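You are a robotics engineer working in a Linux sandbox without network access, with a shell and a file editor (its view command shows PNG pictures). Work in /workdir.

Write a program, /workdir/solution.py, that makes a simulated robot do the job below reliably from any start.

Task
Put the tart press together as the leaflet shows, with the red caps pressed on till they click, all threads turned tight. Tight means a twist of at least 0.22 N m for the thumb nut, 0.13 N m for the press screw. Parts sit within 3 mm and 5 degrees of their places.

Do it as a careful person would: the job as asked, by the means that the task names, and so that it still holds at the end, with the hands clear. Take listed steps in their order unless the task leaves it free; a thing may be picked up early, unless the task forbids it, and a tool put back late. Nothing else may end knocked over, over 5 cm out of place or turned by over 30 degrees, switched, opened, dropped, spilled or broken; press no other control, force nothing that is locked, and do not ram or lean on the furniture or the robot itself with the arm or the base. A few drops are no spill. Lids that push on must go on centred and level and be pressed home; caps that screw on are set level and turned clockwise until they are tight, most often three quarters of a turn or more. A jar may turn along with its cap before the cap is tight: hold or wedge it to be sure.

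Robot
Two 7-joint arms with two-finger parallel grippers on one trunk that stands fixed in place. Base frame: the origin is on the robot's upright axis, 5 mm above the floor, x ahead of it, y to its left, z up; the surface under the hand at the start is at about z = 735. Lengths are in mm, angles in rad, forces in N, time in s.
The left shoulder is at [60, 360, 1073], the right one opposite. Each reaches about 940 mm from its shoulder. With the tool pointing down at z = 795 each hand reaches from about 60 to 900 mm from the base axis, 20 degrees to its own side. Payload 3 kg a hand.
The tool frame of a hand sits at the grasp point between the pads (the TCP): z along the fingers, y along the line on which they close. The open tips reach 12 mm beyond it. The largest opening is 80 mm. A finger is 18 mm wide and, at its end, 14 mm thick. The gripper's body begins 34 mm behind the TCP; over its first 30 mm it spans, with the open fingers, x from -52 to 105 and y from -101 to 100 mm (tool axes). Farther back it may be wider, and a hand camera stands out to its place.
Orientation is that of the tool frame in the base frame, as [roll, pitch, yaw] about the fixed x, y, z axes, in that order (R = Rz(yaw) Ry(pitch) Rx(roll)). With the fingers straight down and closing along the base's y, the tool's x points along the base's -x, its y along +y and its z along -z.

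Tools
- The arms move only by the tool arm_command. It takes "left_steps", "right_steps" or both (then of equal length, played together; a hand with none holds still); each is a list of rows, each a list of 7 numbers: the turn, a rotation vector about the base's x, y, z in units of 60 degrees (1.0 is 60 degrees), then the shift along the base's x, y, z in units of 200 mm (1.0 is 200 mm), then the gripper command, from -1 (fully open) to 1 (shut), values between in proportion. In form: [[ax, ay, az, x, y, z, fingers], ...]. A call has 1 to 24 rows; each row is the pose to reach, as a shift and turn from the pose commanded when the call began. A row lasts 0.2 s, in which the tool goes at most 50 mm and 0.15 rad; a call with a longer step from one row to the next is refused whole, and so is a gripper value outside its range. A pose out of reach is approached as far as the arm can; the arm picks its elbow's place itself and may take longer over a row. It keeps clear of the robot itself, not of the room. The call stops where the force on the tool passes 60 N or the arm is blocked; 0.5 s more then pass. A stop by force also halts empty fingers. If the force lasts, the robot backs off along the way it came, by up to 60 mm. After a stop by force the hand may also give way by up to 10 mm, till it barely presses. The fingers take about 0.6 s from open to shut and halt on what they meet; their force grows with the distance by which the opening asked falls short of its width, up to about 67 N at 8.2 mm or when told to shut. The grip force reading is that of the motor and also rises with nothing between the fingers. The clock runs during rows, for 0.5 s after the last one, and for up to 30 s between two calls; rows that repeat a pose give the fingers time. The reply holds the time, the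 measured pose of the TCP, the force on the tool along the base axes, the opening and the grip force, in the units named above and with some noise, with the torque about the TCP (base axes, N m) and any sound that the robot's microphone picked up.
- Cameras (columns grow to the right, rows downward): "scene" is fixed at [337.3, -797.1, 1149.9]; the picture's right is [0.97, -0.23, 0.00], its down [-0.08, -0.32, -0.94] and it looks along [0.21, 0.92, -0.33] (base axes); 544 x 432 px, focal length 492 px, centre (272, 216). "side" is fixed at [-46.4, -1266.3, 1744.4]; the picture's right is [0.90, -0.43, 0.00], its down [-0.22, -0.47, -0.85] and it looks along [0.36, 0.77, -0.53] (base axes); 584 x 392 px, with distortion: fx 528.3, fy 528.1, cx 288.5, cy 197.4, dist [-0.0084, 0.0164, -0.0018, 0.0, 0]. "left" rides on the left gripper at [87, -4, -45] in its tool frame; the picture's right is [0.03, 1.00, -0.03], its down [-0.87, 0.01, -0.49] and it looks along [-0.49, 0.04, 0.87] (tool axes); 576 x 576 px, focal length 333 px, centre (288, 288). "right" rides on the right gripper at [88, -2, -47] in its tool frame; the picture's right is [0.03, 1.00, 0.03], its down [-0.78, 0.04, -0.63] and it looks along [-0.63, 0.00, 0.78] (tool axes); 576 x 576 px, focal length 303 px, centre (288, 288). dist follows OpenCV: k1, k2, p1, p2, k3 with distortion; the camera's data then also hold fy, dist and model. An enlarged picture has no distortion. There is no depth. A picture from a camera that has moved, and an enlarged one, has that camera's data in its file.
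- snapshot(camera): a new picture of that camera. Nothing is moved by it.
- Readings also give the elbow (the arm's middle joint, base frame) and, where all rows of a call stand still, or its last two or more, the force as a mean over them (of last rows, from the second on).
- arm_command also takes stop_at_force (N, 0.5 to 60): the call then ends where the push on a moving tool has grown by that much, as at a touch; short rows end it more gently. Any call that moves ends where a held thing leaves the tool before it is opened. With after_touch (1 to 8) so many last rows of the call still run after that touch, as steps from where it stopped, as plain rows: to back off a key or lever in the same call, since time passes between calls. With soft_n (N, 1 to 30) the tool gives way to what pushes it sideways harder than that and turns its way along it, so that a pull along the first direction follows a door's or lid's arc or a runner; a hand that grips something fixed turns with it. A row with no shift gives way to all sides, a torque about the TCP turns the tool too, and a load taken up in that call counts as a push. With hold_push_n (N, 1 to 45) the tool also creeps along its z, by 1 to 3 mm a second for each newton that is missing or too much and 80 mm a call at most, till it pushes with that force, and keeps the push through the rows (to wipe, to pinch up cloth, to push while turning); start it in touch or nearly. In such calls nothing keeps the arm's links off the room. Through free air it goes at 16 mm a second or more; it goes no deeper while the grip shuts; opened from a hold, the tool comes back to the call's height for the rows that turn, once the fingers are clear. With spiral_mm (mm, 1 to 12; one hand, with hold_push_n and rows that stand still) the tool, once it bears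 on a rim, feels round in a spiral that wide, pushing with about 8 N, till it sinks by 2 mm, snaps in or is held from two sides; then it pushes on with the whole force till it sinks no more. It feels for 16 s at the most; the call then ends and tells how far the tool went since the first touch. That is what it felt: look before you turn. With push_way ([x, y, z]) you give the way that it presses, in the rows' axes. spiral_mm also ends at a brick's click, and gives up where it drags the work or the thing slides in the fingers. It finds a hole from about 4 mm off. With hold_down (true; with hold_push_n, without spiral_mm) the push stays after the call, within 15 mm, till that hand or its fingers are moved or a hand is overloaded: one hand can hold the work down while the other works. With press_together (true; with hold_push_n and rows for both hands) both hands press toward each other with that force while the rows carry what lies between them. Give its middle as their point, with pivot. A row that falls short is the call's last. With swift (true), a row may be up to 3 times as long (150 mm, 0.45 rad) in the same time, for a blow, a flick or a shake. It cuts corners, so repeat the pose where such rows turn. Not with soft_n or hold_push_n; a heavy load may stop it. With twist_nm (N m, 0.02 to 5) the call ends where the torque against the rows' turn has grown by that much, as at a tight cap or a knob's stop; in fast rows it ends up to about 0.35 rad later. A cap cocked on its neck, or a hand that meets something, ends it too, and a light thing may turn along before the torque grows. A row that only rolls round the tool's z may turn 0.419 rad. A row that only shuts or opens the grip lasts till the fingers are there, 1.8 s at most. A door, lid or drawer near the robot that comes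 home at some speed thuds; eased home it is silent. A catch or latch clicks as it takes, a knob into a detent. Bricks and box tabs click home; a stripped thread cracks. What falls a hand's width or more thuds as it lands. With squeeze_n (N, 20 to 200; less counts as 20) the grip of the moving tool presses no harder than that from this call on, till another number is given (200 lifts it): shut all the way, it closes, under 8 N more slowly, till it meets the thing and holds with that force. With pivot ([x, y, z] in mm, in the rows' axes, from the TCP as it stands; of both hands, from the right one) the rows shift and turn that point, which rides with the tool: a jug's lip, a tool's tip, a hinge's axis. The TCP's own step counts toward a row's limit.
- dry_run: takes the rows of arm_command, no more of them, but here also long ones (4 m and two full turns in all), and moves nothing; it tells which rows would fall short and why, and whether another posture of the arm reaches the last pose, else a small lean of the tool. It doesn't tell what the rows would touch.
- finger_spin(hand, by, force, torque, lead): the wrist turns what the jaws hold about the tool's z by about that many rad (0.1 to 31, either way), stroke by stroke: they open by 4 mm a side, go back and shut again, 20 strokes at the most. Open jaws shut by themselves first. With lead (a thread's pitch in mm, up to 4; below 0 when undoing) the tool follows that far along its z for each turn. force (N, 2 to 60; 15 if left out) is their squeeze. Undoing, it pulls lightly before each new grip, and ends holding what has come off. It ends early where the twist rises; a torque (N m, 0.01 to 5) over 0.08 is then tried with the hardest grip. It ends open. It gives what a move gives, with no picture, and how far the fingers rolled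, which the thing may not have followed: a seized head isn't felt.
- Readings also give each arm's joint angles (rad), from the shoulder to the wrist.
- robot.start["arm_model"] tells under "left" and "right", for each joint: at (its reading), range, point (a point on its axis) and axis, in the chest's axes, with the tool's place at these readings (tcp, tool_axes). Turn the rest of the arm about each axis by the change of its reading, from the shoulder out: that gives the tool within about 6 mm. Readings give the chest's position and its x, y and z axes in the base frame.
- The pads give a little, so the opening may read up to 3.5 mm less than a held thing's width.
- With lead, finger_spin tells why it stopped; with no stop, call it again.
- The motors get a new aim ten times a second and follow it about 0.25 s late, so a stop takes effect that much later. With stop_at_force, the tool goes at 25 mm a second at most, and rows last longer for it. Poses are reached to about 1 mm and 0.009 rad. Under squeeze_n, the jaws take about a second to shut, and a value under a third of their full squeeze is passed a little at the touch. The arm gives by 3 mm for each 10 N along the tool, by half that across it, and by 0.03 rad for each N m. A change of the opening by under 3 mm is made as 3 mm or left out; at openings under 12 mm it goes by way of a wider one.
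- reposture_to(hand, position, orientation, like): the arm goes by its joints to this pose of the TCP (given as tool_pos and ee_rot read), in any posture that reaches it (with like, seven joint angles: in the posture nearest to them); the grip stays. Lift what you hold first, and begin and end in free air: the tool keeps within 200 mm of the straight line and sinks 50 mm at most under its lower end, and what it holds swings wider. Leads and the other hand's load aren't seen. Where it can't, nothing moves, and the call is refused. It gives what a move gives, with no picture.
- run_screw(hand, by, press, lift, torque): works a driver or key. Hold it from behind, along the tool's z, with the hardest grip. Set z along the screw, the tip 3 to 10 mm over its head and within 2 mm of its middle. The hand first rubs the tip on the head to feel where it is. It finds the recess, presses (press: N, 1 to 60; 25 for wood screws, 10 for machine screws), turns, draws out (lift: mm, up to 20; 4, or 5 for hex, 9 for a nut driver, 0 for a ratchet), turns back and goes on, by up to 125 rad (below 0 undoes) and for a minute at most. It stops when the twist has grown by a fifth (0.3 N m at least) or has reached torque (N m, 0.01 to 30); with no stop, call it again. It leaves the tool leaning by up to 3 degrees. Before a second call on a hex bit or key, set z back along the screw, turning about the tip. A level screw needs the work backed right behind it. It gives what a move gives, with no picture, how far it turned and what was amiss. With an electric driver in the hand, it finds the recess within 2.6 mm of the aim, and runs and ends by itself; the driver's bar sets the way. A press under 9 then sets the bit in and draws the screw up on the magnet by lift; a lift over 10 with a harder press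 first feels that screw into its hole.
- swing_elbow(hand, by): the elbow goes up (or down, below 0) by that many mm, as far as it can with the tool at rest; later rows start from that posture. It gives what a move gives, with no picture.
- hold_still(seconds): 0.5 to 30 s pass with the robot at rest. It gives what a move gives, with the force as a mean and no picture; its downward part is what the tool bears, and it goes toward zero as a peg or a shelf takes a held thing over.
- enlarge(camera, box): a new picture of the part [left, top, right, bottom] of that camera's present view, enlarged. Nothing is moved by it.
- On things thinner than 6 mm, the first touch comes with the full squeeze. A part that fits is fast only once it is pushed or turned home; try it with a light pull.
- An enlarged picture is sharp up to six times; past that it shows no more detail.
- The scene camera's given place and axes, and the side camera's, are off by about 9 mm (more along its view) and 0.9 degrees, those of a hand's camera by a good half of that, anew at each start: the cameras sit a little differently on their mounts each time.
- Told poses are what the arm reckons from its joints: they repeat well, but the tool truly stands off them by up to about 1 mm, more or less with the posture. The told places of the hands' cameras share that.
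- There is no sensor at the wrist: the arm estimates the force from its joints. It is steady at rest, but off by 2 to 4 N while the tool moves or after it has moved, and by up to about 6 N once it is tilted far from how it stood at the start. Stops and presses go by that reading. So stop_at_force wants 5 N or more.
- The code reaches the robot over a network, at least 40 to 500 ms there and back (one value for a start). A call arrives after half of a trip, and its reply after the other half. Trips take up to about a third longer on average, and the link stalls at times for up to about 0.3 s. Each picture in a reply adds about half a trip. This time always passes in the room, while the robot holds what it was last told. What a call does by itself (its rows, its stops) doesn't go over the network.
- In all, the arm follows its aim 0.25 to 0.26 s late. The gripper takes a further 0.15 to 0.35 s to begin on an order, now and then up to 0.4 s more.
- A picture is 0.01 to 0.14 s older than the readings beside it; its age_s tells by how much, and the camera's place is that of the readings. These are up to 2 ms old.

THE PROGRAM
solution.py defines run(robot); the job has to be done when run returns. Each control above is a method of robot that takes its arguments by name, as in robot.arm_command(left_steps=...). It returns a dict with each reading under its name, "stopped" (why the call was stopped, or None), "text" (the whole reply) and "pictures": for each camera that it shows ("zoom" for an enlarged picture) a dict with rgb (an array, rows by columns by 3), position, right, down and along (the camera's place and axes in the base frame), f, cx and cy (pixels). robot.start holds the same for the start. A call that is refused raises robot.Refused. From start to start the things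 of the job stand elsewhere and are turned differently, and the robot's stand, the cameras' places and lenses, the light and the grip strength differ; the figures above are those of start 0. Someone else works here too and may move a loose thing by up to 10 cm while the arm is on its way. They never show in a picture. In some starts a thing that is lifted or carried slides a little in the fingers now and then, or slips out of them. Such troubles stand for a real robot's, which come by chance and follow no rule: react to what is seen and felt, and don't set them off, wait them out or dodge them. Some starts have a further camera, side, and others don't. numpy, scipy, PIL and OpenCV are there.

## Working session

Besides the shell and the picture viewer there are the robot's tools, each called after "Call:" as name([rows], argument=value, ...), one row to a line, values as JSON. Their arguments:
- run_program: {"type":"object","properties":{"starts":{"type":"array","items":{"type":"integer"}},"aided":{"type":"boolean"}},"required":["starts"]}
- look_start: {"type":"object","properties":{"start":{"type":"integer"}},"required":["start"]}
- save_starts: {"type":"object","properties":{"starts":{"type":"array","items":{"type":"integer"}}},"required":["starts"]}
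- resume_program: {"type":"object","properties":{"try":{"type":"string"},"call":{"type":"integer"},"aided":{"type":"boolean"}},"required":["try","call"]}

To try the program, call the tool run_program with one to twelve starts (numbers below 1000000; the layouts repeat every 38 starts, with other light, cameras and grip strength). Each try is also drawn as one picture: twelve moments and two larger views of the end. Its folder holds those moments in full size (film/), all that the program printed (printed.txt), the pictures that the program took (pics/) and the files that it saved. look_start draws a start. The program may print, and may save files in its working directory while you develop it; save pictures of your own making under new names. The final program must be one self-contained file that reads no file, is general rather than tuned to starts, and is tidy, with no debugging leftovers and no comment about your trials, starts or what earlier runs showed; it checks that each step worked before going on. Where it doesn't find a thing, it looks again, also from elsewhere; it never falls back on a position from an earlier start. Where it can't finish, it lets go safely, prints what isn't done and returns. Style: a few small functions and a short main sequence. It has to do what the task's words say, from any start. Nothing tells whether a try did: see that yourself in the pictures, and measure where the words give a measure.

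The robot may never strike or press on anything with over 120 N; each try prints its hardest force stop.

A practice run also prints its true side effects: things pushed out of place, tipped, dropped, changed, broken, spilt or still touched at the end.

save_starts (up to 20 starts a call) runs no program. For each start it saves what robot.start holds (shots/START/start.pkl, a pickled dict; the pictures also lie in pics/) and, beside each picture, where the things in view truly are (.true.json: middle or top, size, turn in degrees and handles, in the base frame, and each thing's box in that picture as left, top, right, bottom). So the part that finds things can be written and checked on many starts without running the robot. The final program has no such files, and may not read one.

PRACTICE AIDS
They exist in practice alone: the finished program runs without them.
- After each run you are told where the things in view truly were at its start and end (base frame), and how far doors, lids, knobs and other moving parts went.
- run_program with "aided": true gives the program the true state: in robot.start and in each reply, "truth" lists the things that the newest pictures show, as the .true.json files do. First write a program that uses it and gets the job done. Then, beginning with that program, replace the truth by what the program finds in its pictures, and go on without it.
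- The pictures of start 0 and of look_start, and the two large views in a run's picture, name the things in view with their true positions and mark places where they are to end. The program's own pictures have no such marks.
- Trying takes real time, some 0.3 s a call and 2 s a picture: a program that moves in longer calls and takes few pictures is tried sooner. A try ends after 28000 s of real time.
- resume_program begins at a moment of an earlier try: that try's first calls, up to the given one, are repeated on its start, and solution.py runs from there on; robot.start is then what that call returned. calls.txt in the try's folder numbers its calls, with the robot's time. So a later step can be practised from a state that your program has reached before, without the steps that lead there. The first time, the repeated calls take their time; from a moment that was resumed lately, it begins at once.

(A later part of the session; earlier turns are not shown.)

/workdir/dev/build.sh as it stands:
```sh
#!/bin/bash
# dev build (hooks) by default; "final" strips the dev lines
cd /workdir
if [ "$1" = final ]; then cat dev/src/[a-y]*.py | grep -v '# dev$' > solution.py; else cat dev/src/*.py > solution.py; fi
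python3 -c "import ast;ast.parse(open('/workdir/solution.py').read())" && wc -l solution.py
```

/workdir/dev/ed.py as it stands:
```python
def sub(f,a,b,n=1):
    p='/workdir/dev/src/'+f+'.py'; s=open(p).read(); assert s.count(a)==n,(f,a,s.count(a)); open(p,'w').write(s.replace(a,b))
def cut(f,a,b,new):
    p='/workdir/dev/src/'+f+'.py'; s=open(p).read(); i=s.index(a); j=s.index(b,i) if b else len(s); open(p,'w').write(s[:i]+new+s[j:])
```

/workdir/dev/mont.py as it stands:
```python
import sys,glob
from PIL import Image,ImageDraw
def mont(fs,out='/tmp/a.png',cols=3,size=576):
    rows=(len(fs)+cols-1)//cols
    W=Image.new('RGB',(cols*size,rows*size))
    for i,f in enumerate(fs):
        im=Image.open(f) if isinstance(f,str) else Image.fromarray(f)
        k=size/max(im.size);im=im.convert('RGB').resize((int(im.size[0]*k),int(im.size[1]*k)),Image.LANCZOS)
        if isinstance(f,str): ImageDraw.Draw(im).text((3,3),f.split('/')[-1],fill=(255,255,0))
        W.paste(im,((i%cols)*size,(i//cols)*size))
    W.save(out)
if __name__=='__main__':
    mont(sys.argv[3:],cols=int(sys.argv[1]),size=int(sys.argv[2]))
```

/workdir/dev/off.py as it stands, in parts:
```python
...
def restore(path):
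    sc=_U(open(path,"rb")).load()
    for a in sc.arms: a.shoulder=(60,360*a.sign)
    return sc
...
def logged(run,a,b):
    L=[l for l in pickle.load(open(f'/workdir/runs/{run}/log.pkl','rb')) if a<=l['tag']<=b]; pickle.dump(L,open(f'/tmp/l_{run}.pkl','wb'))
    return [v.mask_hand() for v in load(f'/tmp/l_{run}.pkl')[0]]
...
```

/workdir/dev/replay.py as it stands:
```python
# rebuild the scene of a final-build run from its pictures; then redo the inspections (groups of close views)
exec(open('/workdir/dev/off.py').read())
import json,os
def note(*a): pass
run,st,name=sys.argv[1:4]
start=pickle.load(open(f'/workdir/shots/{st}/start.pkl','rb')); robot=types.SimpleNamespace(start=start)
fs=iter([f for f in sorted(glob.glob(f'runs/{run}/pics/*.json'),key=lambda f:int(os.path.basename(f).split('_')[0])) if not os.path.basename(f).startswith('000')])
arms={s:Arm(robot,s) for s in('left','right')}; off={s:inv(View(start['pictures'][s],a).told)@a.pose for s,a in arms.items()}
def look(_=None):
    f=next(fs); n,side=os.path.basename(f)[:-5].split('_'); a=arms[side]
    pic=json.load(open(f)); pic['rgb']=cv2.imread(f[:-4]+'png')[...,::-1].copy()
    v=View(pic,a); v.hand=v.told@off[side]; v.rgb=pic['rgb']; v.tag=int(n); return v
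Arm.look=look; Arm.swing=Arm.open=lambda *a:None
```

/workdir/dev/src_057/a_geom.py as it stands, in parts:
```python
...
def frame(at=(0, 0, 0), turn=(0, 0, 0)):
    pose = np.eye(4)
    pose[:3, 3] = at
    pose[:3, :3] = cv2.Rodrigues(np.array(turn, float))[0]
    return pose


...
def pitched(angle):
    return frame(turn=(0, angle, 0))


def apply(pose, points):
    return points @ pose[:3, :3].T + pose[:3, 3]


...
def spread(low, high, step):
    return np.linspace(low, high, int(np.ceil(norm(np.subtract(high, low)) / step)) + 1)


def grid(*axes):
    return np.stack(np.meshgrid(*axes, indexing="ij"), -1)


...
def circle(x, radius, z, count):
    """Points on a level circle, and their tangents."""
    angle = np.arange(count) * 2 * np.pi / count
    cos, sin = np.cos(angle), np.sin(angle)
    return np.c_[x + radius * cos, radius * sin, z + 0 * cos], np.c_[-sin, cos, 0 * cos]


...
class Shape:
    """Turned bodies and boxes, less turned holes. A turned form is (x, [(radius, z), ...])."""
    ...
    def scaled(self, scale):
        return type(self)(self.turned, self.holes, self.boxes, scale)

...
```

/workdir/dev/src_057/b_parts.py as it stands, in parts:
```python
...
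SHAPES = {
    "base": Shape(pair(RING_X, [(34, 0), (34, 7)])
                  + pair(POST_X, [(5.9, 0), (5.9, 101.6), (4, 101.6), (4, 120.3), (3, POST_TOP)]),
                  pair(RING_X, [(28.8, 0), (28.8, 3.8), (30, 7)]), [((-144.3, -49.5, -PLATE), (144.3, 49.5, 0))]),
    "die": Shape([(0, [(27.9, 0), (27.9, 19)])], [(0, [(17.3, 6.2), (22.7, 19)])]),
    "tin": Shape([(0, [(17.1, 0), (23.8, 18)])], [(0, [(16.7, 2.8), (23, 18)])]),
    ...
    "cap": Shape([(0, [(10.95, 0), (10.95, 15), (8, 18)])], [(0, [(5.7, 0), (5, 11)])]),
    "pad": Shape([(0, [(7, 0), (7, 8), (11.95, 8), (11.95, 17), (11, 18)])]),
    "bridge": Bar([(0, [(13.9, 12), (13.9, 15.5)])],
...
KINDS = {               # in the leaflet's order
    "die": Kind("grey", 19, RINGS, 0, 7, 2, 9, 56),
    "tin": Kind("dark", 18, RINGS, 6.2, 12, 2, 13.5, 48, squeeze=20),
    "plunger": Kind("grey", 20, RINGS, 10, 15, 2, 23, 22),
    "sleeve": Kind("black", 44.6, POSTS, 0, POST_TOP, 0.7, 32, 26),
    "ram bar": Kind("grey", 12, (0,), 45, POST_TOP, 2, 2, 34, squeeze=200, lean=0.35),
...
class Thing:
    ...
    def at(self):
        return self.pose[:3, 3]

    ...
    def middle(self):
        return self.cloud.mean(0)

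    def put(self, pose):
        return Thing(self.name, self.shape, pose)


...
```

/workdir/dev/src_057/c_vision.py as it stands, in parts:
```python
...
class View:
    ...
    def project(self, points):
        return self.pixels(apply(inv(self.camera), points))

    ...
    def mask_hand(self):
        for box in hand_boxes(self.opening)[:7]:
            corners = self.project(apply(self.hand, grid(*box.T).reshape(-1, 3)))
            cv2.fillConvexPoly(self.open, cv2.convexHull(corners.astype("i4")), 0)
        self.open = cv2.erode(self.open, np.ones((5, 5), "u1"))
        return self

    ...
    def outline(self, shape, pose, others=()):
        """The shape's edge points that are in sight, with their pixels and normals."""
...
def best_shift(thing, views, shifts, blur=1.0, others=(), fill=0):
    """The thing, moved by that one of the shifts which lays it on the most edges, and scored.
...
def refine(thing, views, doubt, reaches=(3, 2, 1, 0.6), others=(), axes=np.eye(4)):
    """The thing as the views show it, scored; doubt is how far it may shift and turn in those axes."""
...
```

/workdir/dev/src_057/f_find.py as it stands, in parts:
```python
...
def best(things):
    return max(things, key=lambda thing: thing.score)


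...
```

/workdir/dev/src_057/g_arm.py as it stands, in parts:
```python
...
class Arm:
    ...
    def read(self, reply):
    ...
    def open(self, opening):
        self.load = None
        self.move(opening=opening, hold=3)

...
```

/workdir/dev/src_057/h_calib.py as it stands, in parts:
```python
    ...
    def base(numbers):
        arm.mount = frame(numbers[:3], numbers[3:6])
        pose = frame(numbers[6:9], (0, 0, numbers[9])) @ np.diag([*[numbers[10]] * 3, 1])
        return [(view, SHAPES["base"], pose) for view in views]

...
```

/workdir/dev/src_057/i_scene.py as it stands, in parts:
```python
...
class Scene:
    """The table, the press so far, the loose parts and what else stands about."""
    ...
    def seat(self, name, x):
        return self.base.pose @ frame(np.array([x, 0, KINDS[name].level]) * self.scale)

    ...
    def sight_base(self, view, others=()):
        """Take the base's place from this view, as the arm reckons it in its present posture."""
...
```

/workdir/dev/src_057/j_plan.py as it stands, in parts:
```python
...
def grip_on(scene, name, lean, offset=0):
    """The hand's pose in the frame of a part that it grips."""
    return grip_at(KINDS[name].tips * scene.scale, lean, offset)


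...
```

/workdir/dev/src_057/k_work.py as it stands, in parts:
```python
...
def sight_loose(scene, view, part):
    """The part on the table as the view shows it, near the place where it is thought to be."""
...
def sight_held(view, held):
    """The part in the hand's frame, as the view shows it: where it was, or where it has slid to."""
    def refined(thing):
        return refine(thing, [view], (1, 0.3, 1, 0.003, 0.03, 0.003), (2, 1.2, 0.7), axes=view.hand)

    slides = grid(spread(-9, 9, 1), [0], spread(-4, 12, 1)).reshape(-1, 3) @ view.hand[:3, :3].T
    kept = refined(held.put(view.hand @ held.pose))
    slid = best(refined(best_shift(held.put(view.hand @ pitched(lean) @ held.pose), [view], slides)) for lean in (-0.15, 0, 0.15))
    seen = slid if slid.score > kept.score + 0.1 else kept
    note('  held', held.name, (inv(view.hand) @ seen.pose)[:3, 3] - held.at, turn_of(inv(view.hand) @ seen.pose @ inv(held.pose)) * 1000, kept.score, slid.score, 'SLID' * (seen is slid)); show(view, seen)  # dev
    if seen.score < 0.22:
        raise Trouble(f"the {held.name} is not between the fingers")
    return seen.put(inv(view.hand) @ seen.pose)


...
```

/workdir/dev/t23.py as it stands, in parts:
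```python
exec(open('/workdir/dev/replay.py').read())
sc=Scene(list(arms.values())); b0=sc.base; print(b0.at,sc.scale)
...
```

```bash
cd /workdir && cat dev/off.py dev/t20.py; sed -n '/^class Shape/,/^class Bar/p' dev/src/a_geom.py; ls runs/*/log.pkl | wc -l
```

```text
# offline helpers: load sources and logged pictures
import glob,pickle,types,sys,time,numpy as np,cv2
sys.path.insert(0,'/workdir/dev')
from mont import mont
np.set_printoptions(precision=2,suppress=True,linewidth=200)
for f in sorted(glob.glob('/workdir/dev/src/[a-y]*.py')): exec(compile(open(f).read(),f,'exec'))
def load(path):
    L=pickle.load(open(path,'rb'));arms={s:types.SimpleNamespace(side=s,mount=np.eye(4),sign=1 if s=='left' else -1) for s in('left','right')};V=[];truth=None
    for l in L:
        if not isinstance(l,dict): truth=l;continue
        a=arms[l['side']];a.pose=np.eye(4);a.pose[:3,:3]=l['R'];a.pose[:3,3]=l['p'];a.opening=l['w']
        if 'mount' in l: a.mount=l['mount']
        
        if l['rgb'].ndim<3: l['rgb']=cv2.imdecode(l['rgb'],1)
        v=View(l,a);v.rgb=l['rgb'];v.tag=l['tag'];V.append(v)
    return V,arms,truth
def overlay(v,things,others=()):
    im=v.rgb.copy()
    for t in things:
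        for u in v.outline(t.shape,t.pose,others)[1]: cv2.circle(im,tuple((u*16).round().astype(int)),12,(255,0,255),-1,cv2.LINE_AA,4)
    return im
NAMES={'press die':'die','fluted tart tin':'tin','press plunger':'plunger','stop sleeve':'sleeve','guide bush':'bush','ram bar':'ram bar','thrust pad':'pad','press bridge':'bridge','plunger cap':'cap','thumb nut':'nut'}
def views_of(run,st):
    import json,re
    start=pickle.load(open(f'/workdir/shots/{st}/start.pkl','rb')); robot=types.SimpleNamespace(start=start)
    arms={s:Arm(robot,s) for s in('left','right')}; off={s:inv(View(start['pictures'][s],a).told)@a.pose for s,a in arms.items()}; cal={}
    for l in open(run+'/notes.txt'):
        if ' cal ' in l: cal[l.split()[2]]=np.array([float(x) for x in re.findall(r'-?\d+\.\d+',l)])/[1,1,1,1e3,1e3,1e3,1,1,1,1e3,1e3]
    V=[]
    for f in sorted(glob.glob(run+'/pics/*.json')):
        n,side=f.split('/')[-1][:-5].split('_')
        if int(n)==0 or side not in arms: continue
        pic=json.load(open(f)); pic['rgb']=cv2.imread(f[:-4]+'png')[...,::-1].copy(); a=arms[side]; a.mount=frame(cal[side][:3],cal[side][3:6])
        v=View(pic,a); v.hand=v.told@off[side]; v.rgb=pic['rgb']; v.tag=int(n); V.append(v.mask_hand())
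    return V,(cal['left']+cal['right'])/2
def survey_of(st):
    if st not in (0,1,3,5,6,8,10,11):
        V,n=views_of(glob.glob(f'/workdir/runs/01[67]_start{st}')[0],st)
        return V[:7]+V[10:17],frame(n[6:9],(0,0,n[9])),n[10],None
    M=pickle.load(open('/workdir/dev/cal.pkl','rb'))
    V,arms,truth=load(f'/workdir/runs/008_start{st}/log.pkl')
    for s in arms: arms[s].mount=frame(M[st,s][:3],M[st,s][3:6])
    n=(M[st,'left']+M[st,'right'])/2
    return [v.mask_hand() for v in V[:7]+V[8:15]],frame(n[6:9],(0,0,n[9])),n[10],truth

def note(*a): print(*a)
def show(*a): pass
class _U(pickle.Unpickler):
    def persistent_load(self, n): return None if n in ('robot','image') else globals()[n]
def restore(path):
    sc=_U(open(path,"rb")).load()
    for a in sc.arms: a.shoulder=(60,360*a.sign)
    return sc
class _P(pickle.Pickler):
    def persistent_id(self, o):
        if isinstance(o, type) and globals().get(o.__name__) is o and o.__module__ == Arm.__module__: return o.__name__
def scene_of(st):
    import os
    path=f'/workdir/dev/scene{st}.pkl'
    if os.path.exists(path):
        sc=restore(path); sc.shapes={n:s.scaled(sc.scale) for n,s in SHAPES.items()}
        for p in sc.loose: p.shape=sc.shapes[p.name]
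        return sc
    views,pose,scale,truth=survey_of(st)
    robot=types.SimpleNamespace(start=pickle.load(open(f'/workdir/shots/{st}/start.pkl','rb')))
    self=Scene.__new__(Scene); self.arms=[Arm(robot,s) for s in('left','right')]
    for a in self.arms: a.robot=None; a.pose=a.aim=a.rest
    self.loose,self.placed,self.scale,self.snags,self.pending=[],[],scale,[],None
    self.shapes = {name: shape.scaled(self.scale) for name, shape in SHAPES.items()}
    self.base = Thing("base", self.shapes["base"], pose); self.table = pose[2,3] - PLATE * self.scale
    edges = EdgeMap(views, self.table, *WORK_AREA)
    self.wall, self.leaflet = find_wall(views, self.table), find_leaflet(edges, self.scale)
    self.read_table(edges)
    _P(open(path,'wb')).dump(self)
    return self
def topview(sc,extra=(),k=0.5):
    im=np.full((int(800*k),int(1300*k),3),255,'u1')
    def px(p): return np.c_[(680-p[:,1])*k,(1050-p[:,0])*k].astype(int)
    for u in px(clouds(sc.clutter)): cv2.circle(im,tuple(u),1,(255,150,0),-1)
    for t,c in [(sc.leaflet,(200,200,200))]+[(t,(0,150,0)) for t in sc.press]+[(t,(0,0,255)) for t in sc.loose]+[(t,(255,0,0)) for t in extra]:
        for u in px(t.cloud): cv2.circle(im,tuple(u),1,c,-1)
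    for t in sc.loose: cv2.putText(im,t.name[:3],tuple(px(t.at[None])[0]+(6,-6)),0,0.35,(0,0,0))
    cv2.line(im,*map(tuple,px(apply(sc.wall,np.array([[-400,0,0],[400,0,0.]])))),(0,0,0))
    return im
def why(sc,arm,pose,width,but=None):
    boxes=hand_boxes(width+SLACK); out=[]; balls=arm.links.balls(arm.links.solve([pose])[0])[0]
    for t in [sc.leaflet,*sc.press,*sc.loose,*sc.clutter]:
        if t is but or not len(t.cloud): continue
        near=apply(inv(pose),t.cloud)[:,None]
        g=np.maximum(boxes[:,0]-near,near-boxes[:,1]); g=(norm(np.maximum(g,0),axis=2)+np.minimum(g.max(2),0)).min(0)
        if cdist(balls,t.cloud).min()<66: out.append(f'{t.name}/ball{cdist(balls,t.cloud).min(1).argmin()}:{cdist(balls,t.cloud).min()-62:.0f}')
        out+=[f"{t.name}/{'pad f2 f3 pad f2 f3 palm body back cam boom wrist'.split()[k]}:{g[k]:.0f}" for k in np.where(g<4)[0]]
    return f'strain {arm.links.solve([pose,rise(120)@pose])[1]} '+' '.join(out)

def built_to(sc,upto):
    for name in list(KINDS)[:list(KINDS).index(upto)]:
        sc.loose=[p for p in sc.loose if p.name!=name]
        for x in sc.free_seats(name): sc.placed.append(Thing(name,sc.shapes[name],inv(sc.base.pose)@sc.seat(name,x)))
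    return sc
def ortho(V,level,low=(280,-620),high=(990,640),k=1.0):
    cells=grid(np.arange(high[0],low[0],-1/k),np.arange(high[1],low[1],-1/k),[level])[:,:,0].astype('f4'); bw=np.zeros(cells.shape[:2]); im=np.zeros(cells.shape,'u1')
    for v in V:
        px=v.project(cells); w=sample(v.open,px)/norm(cells-v.camera[:3,3],axis=2); m=w>bw; bw[m]=w[m]; im[m]=sample(v.rgb,px)[m]
    return im
def mark(im,things,high=(990,640),k=1.0,col=(255,0,255)):
    for t in things:
        u=((np.array(high)-t.cloud[:,:2])*k)[:,::-1].astype('i4'); cv2.polylines(im,[cv2.convexHull(u)],True,col,1)
        cv2.putText(im,f'{t.name[:3]}{np.degrees(np.arccos(t.pose[2,2].clip(-1,1))):.0f} {t.score:.2f}',(int(u[:,0].min()),int(u[:,1].min())-3),0,0.42,(255,255,255),1,cv2.LINE_AA)
    return im
def second(st,run='034'):
    A=load(f'runs/{run}_start{st}/log.pkl')[0]; k=[int(l.split()[0]) for l in open(f'runs/{run}_start{st}/notes.txt') if '== keep' in l][1]
    return A[:7]+A[10:17],[v.mask_hand() for v in A if v.tag>k][:14],[v.mask_hand() for v in A if v.tag>k][14:]
def logged(run,a,b):
    L=[l for l in pickle.load(open(f'/workdir/runs/{run}/log.pkl','rb')) if a<=l['tag']<=b]; pickle.dump(L,open(f'/tmp/l_{run}.pkl','wb'))
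    return [v.mask_hand() for v in load(f'/tmp/l_{run}.pkl')[0]]
def keeps(run): return [(int(l.split()[0]),l.split()[3]) for l in open(f'/workdir/runs/{run}/notes.txt') if '== keep' in l]
# t20.py RUN... : cache the first survey (views with mounts, table, scale, base) of dev or final runs in /tmp/sv
exec(open('/workdir/dev/off.py').read())
import json,os
def note(*a): pass
class Done(Exception): pass
def survey_views(run):
    """-> views, base pose, scale"""
    st=run.split('start')[1]
    if os.path.exists(f'runs/{run}/log.pkl'):
        L=pickle.load(open(f'runs/{run}/log.pkl','rb'))[:17]; sc=restore(sorted(glob.glob(f'runs/{run}/s[0-9]*.pkl'),key=lambda p:int(p.split('/s')[-1][:-4]))[0]); V=[]
        for l in L[:7]+L[10:]:
            a=types.SimpleNamespace(side=l['side'],mount=[x.mount for x in sc.arms if x.side==l['side']][0],pose=np.eye(4),opening=l['w']); a.pose[:3,:3]=l['R']; a.pose[:3,3]=l['p']
            l['rgb']=cv2.imdecode(l['rgb'],1); v=View(l,a); v.rgb=l['rgb']; V.append(v.mask_hand())
        return V,sc.base.pose,sc.scale
    start=pickle.load(open(f'/workdir/shots/{st}/start.pkl','rb')); robot=types.SimpleNamespace(start=start)
    fs=iter([f for f in sorted(glob.glob(f'runs/{run}/pics/*.json'),key=lambda f:int(os.path.basename(f).split('_')[0])) if not os.path.basename(f).startswith('000')])
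    arms={s:Arm(robot,s) for s in('left','right')}; off={s:inv(View(start['pictures'][s],a).told)@a.pose for s,a in arms.items()}
    def look(_=None):
        f=next(fs); n,side=os.path.basename(f)[:-5].split('_'); a=arms[side]
        pic=json.load(open(f)); pic['rgb']=cv2.imread(f[:-4]+'png')[...,::-1].copy()
        v=View(pic,a); v.hand=v.told@off[side]; v.rgb=pic['rgb']; v.tag=int(n); return v
    Arm.look=look; Arm.swing=Arm.open=lambda *a:None
    V=[];path=f'/tmp/sv/{run}.pkl'
    if os.path.exists(path):
        mounts,n=pickle.load(open(path,'rb'))
        for a,m in zip(arms.values(),mounts): a.mount=m
        V=[look().mask_hand() for _ in range(17)]; V=V[:7]+V[10:]
    else:
        B=[]
        for a in arms.values(): V+=survey(a); B.append(calibrate(a,V[-7:]))
        n=np.mean(B,0); pickle.dump(([a.mount for a in arms.values()],n),open(path,'wb'))
    return V,frame(n[:3],(0,0,n[3])),n[4]
def all_runs():
    seen={}
    for d in sorted(glob.glob('runs/0[345]*_start*')):
        if d>='runs/035' and d[5:8] not in('037','038','042','045','051','054') and len(glob.glob(d+'/pics/*.png'))>24: seen[d.split('start')[1]]=d[5:]
    return [seen[k] for k in sorted(seen,key=lambda k:(int(k)%38,int(k)))]
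class Shape:
    """Turned bodies and boxes, less turned holes. A turned form is (x, [(radius, z), ...])."""
    rolls = (0,)        # turns about its upright axis that are worth a try in a fit

    def __init__(self, turned=(), holes=(), boxes=(), scale=1.0):
        self.turned = [(x * scale, np.array(form) * scale) for x, form in turned]
        self.holes = [(x * scale, np.array(form) * scale) for x, form in holes]
        self.boxes = [np.array(box) * scale for box in boxes]
        self.creases = [circle(x, radius, z, int(20 + 2 * radius))
                        for x, form in self.turned + self.holes for radius, z in form]
        for box in self.boxes:
            corners = grid(*box.T).reshape(-1, 3)
            self.creases += [line(a, b, norm(b - a) ** 0.5 / 5) for a, b in product(corners, repeat=2)
                             if (a != b).sum() == 1 and (a <= b).all()]
        skin = [circle(x, radius, z, int(6 + 2 * radius))[0] for x, form in self.turned
                for a, b in zip(form, [*form[1:], (0, form[-1, 1])]) for radius, z in spread(a, b, 5)]
        skin += [grid(*(spread(a, b, 6) for a, b in box.T)).reshape(-1, 3) for box in self.boxes]
        self.cloud = np.vstack(skin)
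        self.height = self.cloud[:, 2].max()
        self.radius = self.cloud[:, 1].max()

    def scaled(self, scale):
        return type(self)(self.turned, self.holes, self.boxes, scale)

    def contains(self, points):
        def depth(x, form):
            radius = np.interp(points[..., 2], form[:, 1], form[:, 0], -1, -1)
            return radius - np.hypot(points[..., 0] - x, points[..., 1])

        inside = np.zeros(points.shape[:-1], bool)
        for body in self.turned:
            inside |= depth(*body) > 0.1
        for low, high in self.boxes:
            inside |= ((points > low) & (points < high)).all(-1)
        for hole in self.holes:
            inside &= depth(*hole) < -0.1
        return inside

    def hides(self, points, eye):
        """Which of the points this shape hides from the eye."""
        steps = np.geomspace(0.4, 150, 40)[:, None]
        return self.contains(points[:, None] + unit(eye - points)[:, None] * steps).any(1)

    def lines(self, eye):
        """Points and tangents of the creases and outlines."""
        found = list(self.creases)
        for x, form in self.turned:
            away, bearing = np.hypot(eye[0] - x, eye[1]), np.arctan2(eye[1], eye[0] - x)
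            for (r0, z0), (r1, z1) in zip(form, form[1:]):
                graze = r0 + (eye[2] - z0) * (r1 - r0) / max(z1 - z0, 1e-6)
                if z1 - z0 > 4 and abs(graze) < away:
                    for angle in bearing + np.arccos(graze / away) * np.array([-1, 1]):
                        cos, sin = np.cos(angle), np.sin(angle)
                        found.append(line((x + r0 * cos, r0 * sin, z0), (x + r1 * cos, r1 * sin, z1)))
        return [np.vstack(column) for column in zip(*found)]


class Bar(Shape):
129
```

```bash
cd /workdir && cat > dev/t25.py <<'E'
exec(open('/workdir/dev/off.py').read())
import os
def note(*a): pass
S=[]
for d in sorted(glob.glob('runs/04[346789]_start*')):
    if not os.path.exists(d+'/log.pkl'): continue
    tags=[int(l.split()[0]) for l in open(d+'/notes.txt') if ' held pad' in l]
    if len(tags)<2: continue
    sc=restore(sorted(glob.glob(d+'/s[0-9]*.pkl'))[0])
    for t in tags[-2:]:
        v=logged(d[5:],t,t)[0]; os.remove(f'/tmp/l_{d[5:]}.pkl'); S.append((v,sc.scale,inv(grip_on(sc,'pad',0))))
    if len(S)>=50: break
print(len(S))
for r,c in [(7,0),(7,.8),(7,1.2),(7,1.6),(6.5,0),(6.5,.5),(6.5,1),(6,0)]:
    sh=Shape([(0,[(r-c,0)]+[(r,c)]*(c>0)+[(r,8),(11.95,8),(11.95,17),(11,18)])]); out=[]
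    for v,scale,pose in S:
        k=refine(Thing('pad',sh.scaled(scale),v.hand@pose),[v],(1,0.3,1,0.003,0.03,0.003),(2,1.2,0.7),axes=v.hand)
        far=refine(Thing('pad',sh.scaled(scale),v.hand@frame((-5,0,3.3))@inv(v.hand)@k.pose),[v],(1,0.3,1,0.003,0.03,0.003),(2,1.2,0.7),axes=v.hand)
        out.append([k.score,far.score-k.score,*(inv(v.hand)@k.pose-pose)[[0,2],3]])
    out=np.array(out); print(r,c,'pick',out[::2].mean(0),'hover',out[1::2].mean(0),out[1::2,1].max().round(2),flush=True)
E
OMP_NUM_THREADS=1 python3 dev/t25.py; ls runs/059_start119/pics/*.png | xargs -n1 basename | sort -n | tr '\n' ' ' | sed 's/.png//g; s/_left/l/g; s/_right/r/g' | cut -c130-800
```

```text
50
7 0 pick [ 0.74 -0.04 -0.08 -0.3 ] hover [ 0.61  0.03 -0.18 -0.18] 0.11
7 0.8 pick [ 0.78 -0.11 -0.16 -0.29] hover [ 0.7  -0.07 -0.33 -0.17] 0.0
7 1.2 pick [ 0.78 -0.13  0.05 -0.31] hover [ 0.69 -0.12 -0.18 -0.19] -0.01
7 1.6 pick [ 0.78 -0.13  0.19 -0.32] hover [ 0.69 -0.14  0.   -0.21] -0.01
6.5 0 pick [ 0.77 -0.08 -0.13 -0.3 ] hover [ 0.66 -0.02 -0.22 -0.18] 0.03
6.5 0.5 pick [ 0.78 -0.13 -0.05 -0.3 ] hover [ 0.7  -0.1  -0.29 -0.19] -0.02
6.5 1 pick [ 0.78 -0.14  0.2  -0.32] hover [ 0.7  -0.14 -0.   -0.21] -0.02
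6 0 pick [ 0.77 -0.09 -0.03 -0.31] hover [ 0.67 -0.08 -0.21 -0.19] -0.01
086l 090l 097l 107l 112l 115l 122l 132l 137l 140l 147l 157l 165r 168r 175r 185r 189r 193r 199r 209r 214r 217r 223r 233r 241l 244l 250l 261l 265l 269l 275l 285l 289l 294l 298l 301l 306l 311l 315l 325l 328l 331l 334l 337l 341l 344l 347r 350r 353r 356r 359r 363r 366r 373l 378l 382l 386l 389l 396l 409l 474l 483l 487l 491l 501l 504l 507l 510l 513l 516l 519l 522r 525r 529r 532r 535r 538r 541r 548l 551l 558l 571l 588l 592l 602l 606l 611l 615l 619l 623l 626l 633l 643l 647l 650l 656l 668l 672l 689l 697r 700r 706r 715r 719r 737r 741r 744r 750r 759r 763r 773r 777r 780r 786r 798l 803l 807l 811l 814l 820l 829l 833l 843l 847l 850l 856l 865l 869l 873l 877l 881l 887l 896l 900l 9
```

```bash
cd /workdir && p=runs/059_start119/pics; python3 dev/mont.py 5 380 $p/{298,301,306,311,315,373,386,389,396,409,474,548,551,558,571}_left.png
```

```text
(no output)
```

View /tmp/a.png

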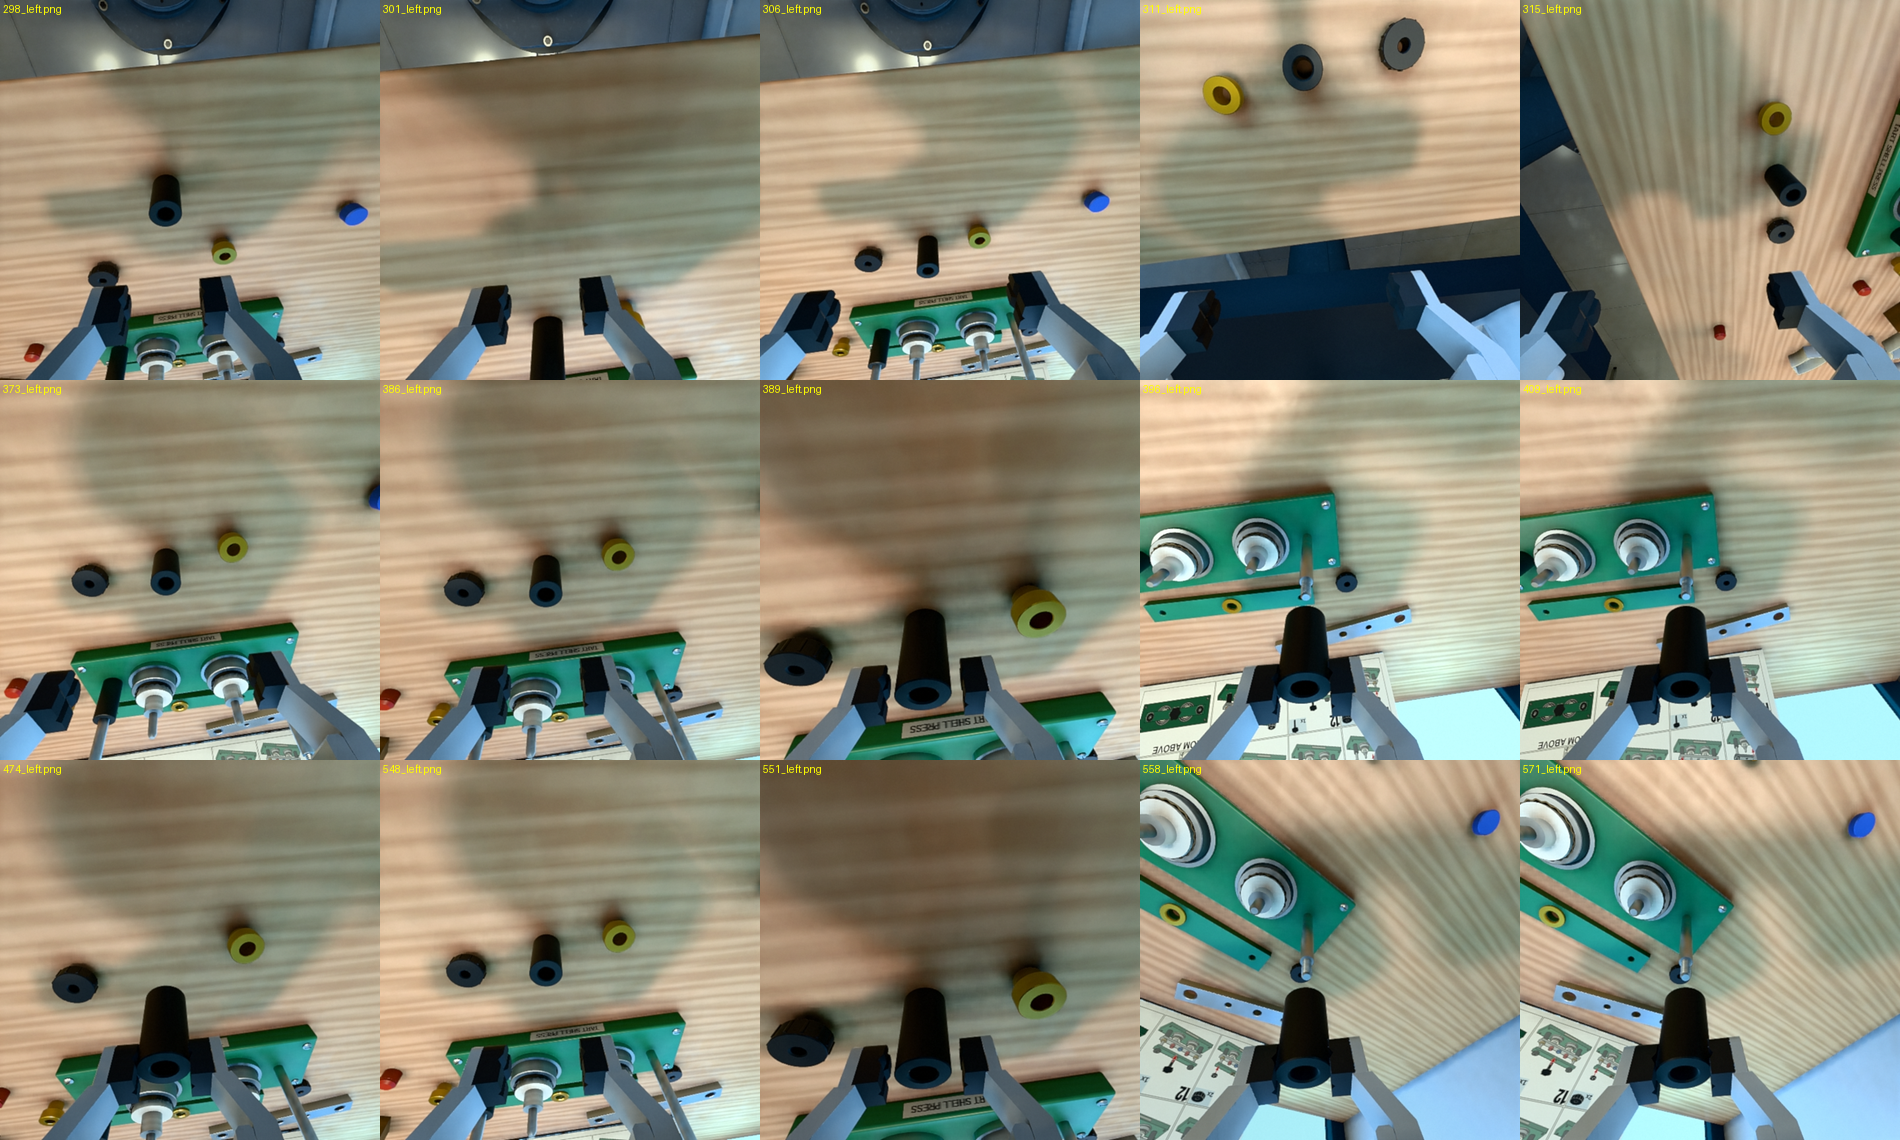

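```bash
cd /workdir && cat > dev/t24.py <<'E'
exec(open('/workdir/dev/replay.py').read())
sc=Scene(list(arms.values())); V={}; b0=sc.base; print(sc.scale)
G=((241,244,250),(386,389,396,409),(548,551,558,571))
while True:
    try: v=look()
    except StopIteration: break
    if v.tag in sum(G,()): v.opening=33 if v.tag in sum((g[:2] for g in G),()) else 23; V[v.tag]=v.mask_hand()
sc.placed=[Thing(n,sc.shapes[n],inv(sc.base.pose)@sc.seat(n,x)) for n in list(KINDS)[:3] for x in KINDS[n].seats]
ims=[]
def note(*a): print(*[np.round(x,2) if not isinstance(x,str) else x for x in a])
def show(v,t): pass
def draw(v,t):
    c=v.project(t.middle[None])[0].round().astype(int)-(0,50); r=125
    im=cv2.resize(np.clip((v.rgb[c[1]-r:c[1]+r,c[0]-r//2:c[0]+r//2]/255)**.6*255,0,255).astype('u1'),None,fx=3,fy=3,interpolation=cv2.INTER_CUBIC)
    for u in np.vstack([v.outline(t.shape,t.pose)[1],v.outline(sc.base.shape,sc.base.pose,[t])[1]]): cv2.circle(im,tuple((((u-c+(r//2,r)+.5)*3-.5)*16).round().astype(int)),14,(255,0,255),-1,cv2.LINE_AA,4)
    ims.append(im)
for a,*rest in G:
    part=Thing('sleeve',sc.shapes['sleeve'],frame((*V[a].hand[:2,3],sc.table))); sc.loose=[]
    seen=sight_loose(sc,V[a],part); held=seen.put(inv(V[rest[0]].hand)@seen.pose)
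    for t in rest:
        held=sight_held(V[t],held); w=held.put(V[t].hand@held.pose)
        if t!=rest[0]: sc.sight_base(V[t],[w]); draw(V[t],w); print(t,held.at.round(1),'hand',apply(inv(b0.pose),V[t].hand[:3,3]).round(1),'base',(sc.base.at-b0.at).round(1))
cv2.imwrite('/tmp/a.png',np.hstack(ims)[...,::-1])
E
OMP_NUM_THREADS=1 python3 dev/t24.py 059_start119 119 pad; awk '{d=$2-t; t=$2; if($1>=362&&$1<=445) printf "%s%.1f ", substr($4,1,1)=="a"?"":substr($4,1,1), d}' runs/059_start119/calls.txt
```

```text
0.9240045295722723
  loose sleeve [ 0.78  0.63 -0.11] 0.96
  held sleeve [-0.01 -0.18 -0.12] [ 0.04  5.77 -0.  ] 0.94 0.94 
  held sleeve [-0.38  0.02  0.16] [ 0.02 -2.7  -0.  ] 0.93 0.94 
  base [ 0.24 -0.21 -0.44] 1.72 0.8
250 [-0.3 -0.  41.5] hand [-96.8   0.8 179. ] base [ 0.2 -0.2 -0.4]
  loose sleeve [ 1.03  0.03 -0.09] 0.96
  held sleeve [ 0.04 -0.28 -0.05] [ 0.2   3.05 -0.  ] 0.95 0.95 
  held sleeve [-2.97 -0.07  5.01] [-0.05 12.33  0.  ] 0.38 0.96 SLID
  base [-0.01  0.39  0.61] -1.0 0.78
396 [-3.6 -0.2 46.6] hand [ 97.4   0.5 179.3] base [0.2 0.2 0.2]
  held sleeve [ 0.55 -0.03 -0.19] [-0.07  4.39  0.  ] 0.95 0.95 
  base [ 0.01 -0.04  0.03] -0.02 0.78
409 [-3.  -0.2 46.4] hand [ 97.7   4.3 183.8] base [0.2 0.2 0.2]
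  loose sleeve [ 1.18  0.26 -0.09] 0.96
  held sleeve [-0.39 -0.03 -0.25] [ 0.13  3.21 -0.  ] 0.95 0.95 
  held sleeve [-0.36  0.12  0.31] [-0.12 -1.92  0.  ] 0.94 0.95 
  base [-0.26 -0.01 -0.01] 0.42 0.82
558 [-0.4 -0.1 42.2] hand [ 96.7   0.  179.2] base [-0.   0.1  0.2]
  held sleeve [-0.23  0.05  0.12] [-0.   -5.96 -0.  ] 0.93 0.94 
  base [0.12 0.21 0.14] 0.02 0.82
571 [-0.6 -0.1 42.3] hand [ 97.    0.4 179.9] base [0.1 0.3 0.3]
r1.1 1.7 s0.4 2.2 1.1 3.1 1.4 1.1 1.1 1.5 1.1 1.1 1.6 1.1 1.1 1.6 1.1 1.1 1.6 1.1 1.1 1.6 1.1 1.0 1.6 1.1 1.1 1.5 1.1 1.1 3.0 1.7 1.1 1.1 1.6 1.1 1.1 1.6 1.1 1.1 1.5 1.0 1.1 1.7 1.1 1.1 1.6 1.1 1.1 1.5 1.1 1.1 1.7 1.1 1.1 1.7 1.0 1.1 1.8 1.3 1.1 2.7 1.4 r1.5 1.9 s0.3 1.4 2.7 2.3 2.0 1.8 r1.1 1.9 s0.4 1.8 r5.3 1.9 s0.3 1.8 r3.2 1.9 s0.4 8.0 r2.7 
```

View /tmp/a.png

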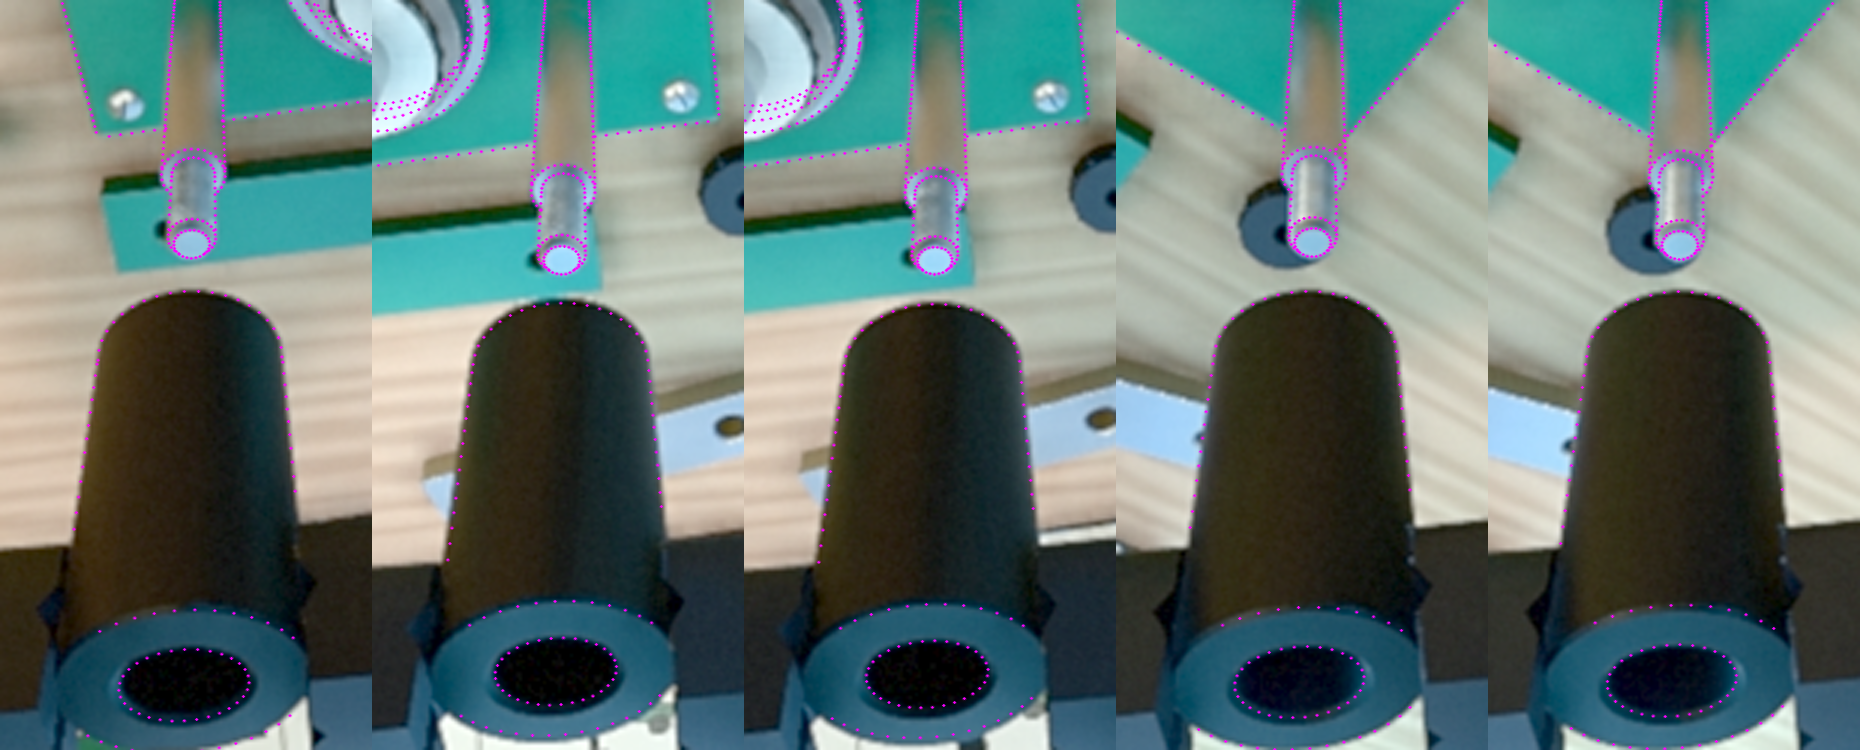

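```bash
cd /workdir && python3 - <<'E'
exec(open('dev/ed.py').read())
sub('b_parts','[(7, 0), (7, 8), (11.95, 8)','[(5.8, 0), (7, 1.2), (7, 8), (11.95, 8)',1)
sub('k_work','''    slides = grid(spread(-9, 9, 1), [0], spread(-4, 12, 1)).reshape(-1, 3) @ view.hand[:3, :3].T
    kept = refined(held.put(view.hand @ held.pose))
    slid = best(refined(best_shift(held.put(view.hand @ pitched(lean) @ held.pose), [view], slides)) for lean in (-0.15, 0, 0.15))
    seen = slid if slid.score > kept.score + 0.1 else kept
''','''    def merit(thing):       # one view tells depth poorly, so a slide aside has to show clearly
        return thing.score - 0.03 * norm((thing.middle - kept.middle)[:2])

    down = spread(-12, 4, 0.5)[:, None] * (0, 0, 1)
    anywhere = grid(spread(-9, 9, 1), [0], spread(-4, 12, 1)).reshape(-1, 3) @ view.hand[:3, :3].T
    kept = refined(held.put(view.hand @ held.pose))
    slid = max((refined(best_shift(held.put(view.hand @ pitched(lean) @ held.pose), [view], slides))
                for lean, slides in [(0, down), *product((-0.15, 0, 0.15), [anywhere])]), key=merit)
    seen = slid if merit(slid) > kept.score + 0.1 else kept
''',1)
E
cat > dev/t26.py <<'E'
exec(open('/workdir/dev/off.py').read())
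import os
def note(*a):
    global last; last=f"{a[2].round(1)} lean {a[3][1]:.0f} {a[4]:.2f} {a[5]:.2f} {a[6]}"
for d in sorted(glob.glob('runs/0[345]*_start*')):
    if not os.path.exists(d+'/log.pkl') or d[5:8] in('037','038','045'): continue
    H=[l for l in open(d+'/notes.txt') if '  held ' in l]
    for a,b in zip(H,H[1:]):
        name=b.split('held ')[1].split(' [')[0]
        if 'SLID' not in b or name=='screw' or name not in a or float(b.split()[-2])<0.5: continue
        try:
            sc=restore(sorted(glob.glob(d+'/s[0-9]*.pkl'))[0]); t0,t1=int(a.split()[0]),int(b.split()[0])
            V=logged(d[5:],t0,t1); os.remove(f'/tmp/l_{d[5:]}.pkl')
            h=sight_held(V[0],Thing(name,SHAPES[name].scaled(sc.scale),inv(grip_on(sc,name,KINDS[name].lean))))
            if 'SLID' in last: continue
            sight_held(V[-1],h); print(d[5:],name,b.split('[')[1][:-2],'->',last,flush=True)
        except Exception as e: pass
E
export OMP_NUM_THREADS=1; python3 dev/t24.py 059_start119 119 pad | grep -A0 held & python3 dev/t26.py; wait
```

```text
032_start3 die -1.36 -0.06 6.30 -> [-0.2  0.2  5.5] lean 7 0.21 0.72 SLID
032_start5 sleeve -0.72 0.05 -1.21 -> [1.8 0.1 5.4] lean -5 0.38 0.51 SLID
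035_start23 die -1.42 0.06 4.71 -> [-0.1  0.1  4. ] lean 5 0.29 0.75 SLID
035_start4 plunger 0.38 0.04 5.03 -> [ 0.4 -0.   5. ] lean 16 0.20 0.57 SLID
035_start4 cap 1.15 -0.03 -5.02 -> [ 0.2 -0.   0.2] lean 1 0.28 0.32 
035_start4 cap -7.20 0.02 8.86 -> [-3.4  0.   1.9] lean 153 0.28 0.66 SLID
035_start8 die -2.49 0.03 4.99 -> [-0.5  0.1  3.9] lean 3 0.27 0.71 SLID
035_start8 tin 1.22 0.09 -2.87 -> [-0.6  0.1 -0.4] lean 3 0.48 0.58 
035_start8 nut 2.23 0.04 -0.89 -> [ 2.   0.  -1.3] lean 11 0.63 0.84 SLID
036_start10 bridge 3.85 0.16 -0.20 -> [ 0.4  0.  -0.4] lean -1 0.47 0.56 
036_start10 bridge 4.83 -0.26 -0.19 -> [-0.2 -0.3  0.2] lean -1 0.46 0.47 
040_start18 plunger -0.29 0.30 3.97 -> [0.3 0.3 3.6] lean 14 0.15 0.57 SLID
040_start18 bush -2.95 0.19 9.89 -> [-0.3  0.2  8.2] lean 5 0.00 0.78 SLID
040_start19 bush -3.80 -0.05 3.69 -> [ 0.5 -0.1  0.9] lean -3 0.72 0.76 
042_start27 cap -8.05 0.10 3.55 -> [ 0.  0. -0.] lean 0 0.24 0.30 
043_start3 plunger 0.41 0.04 2.07 -> [0.4 0.1 2.1] lean 14 0.46 0.62 SLID
044_start14 bush -2.92 -0.13 7.68 -> [ 0.  -0.1  5.8] lean -1 0.23 0.84 SLID
044_start27 die -1.73 0.11 7.60 -> [-0.5  0.2  6.9] lean -5 0.09 0.67 SLID
046_start51 plunger 0.52 0.19 3.53 -> [0.6 0.2 3.6] lean 16 0.20 0.62 SLID
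046_start65 die -0.89 0.08 5.23 -> [-0.1  0.1  4.8] lean -2 0.11 0.69 SLID
046_start65 bridge 0.18 -0.09 3.95 -> [ 0.1 -0.1  4. ] lean 3 0.47 0.80 SLID
049_start59 pad -4.09 0.07 3.04 -> [0.  0.1 0.5] lean -3 0.77 0.77 
049_start63 sleeve -0.91 0.12 0.66 -> [0.3 0.  0.2] lean 4 0.34 0.55 
049_start63 ram bar -1.67 0.15 3.66 -> [-1.4  0.1  3.7] lean 2 0.69 0.81 SLID
  held sleeve [-0.01 -0.18 -0.12] [ 0.04  5.77 -0.  ] 0.94 0.94 
  held sleeve [-0.38  0.02  0.16] [ 0.02 -2.7  -0.  ] 0.93 0.93 
--
  held sleeve [ 0.04 -0.28 -0.05] [ 0.2   3.05 -0.  ] 0.95 0.95 
  held sleeve [-0.73  0.06  3.06] [ 0.02 -3.2  -0.  ] 0.38 0.94 SLID
--
  held sleeve [-0.36  0.02  0.17] [ 0.05 -1.5   0.  ] 0.94 0.95 
--
  held sleeve [-0.39 -0.03 -0.25] [ 0.13  3.21 -0.  ] 0.95 0.95 
  held sleeve [-0.36  0.12  0.31] [-0.12 -1.92  0.  ] 0.94 0.94 
--
  held sleeve [-0.23  0.05  0.12] [-0.   -5.96 -0.  ] 0.93 0.93 
```

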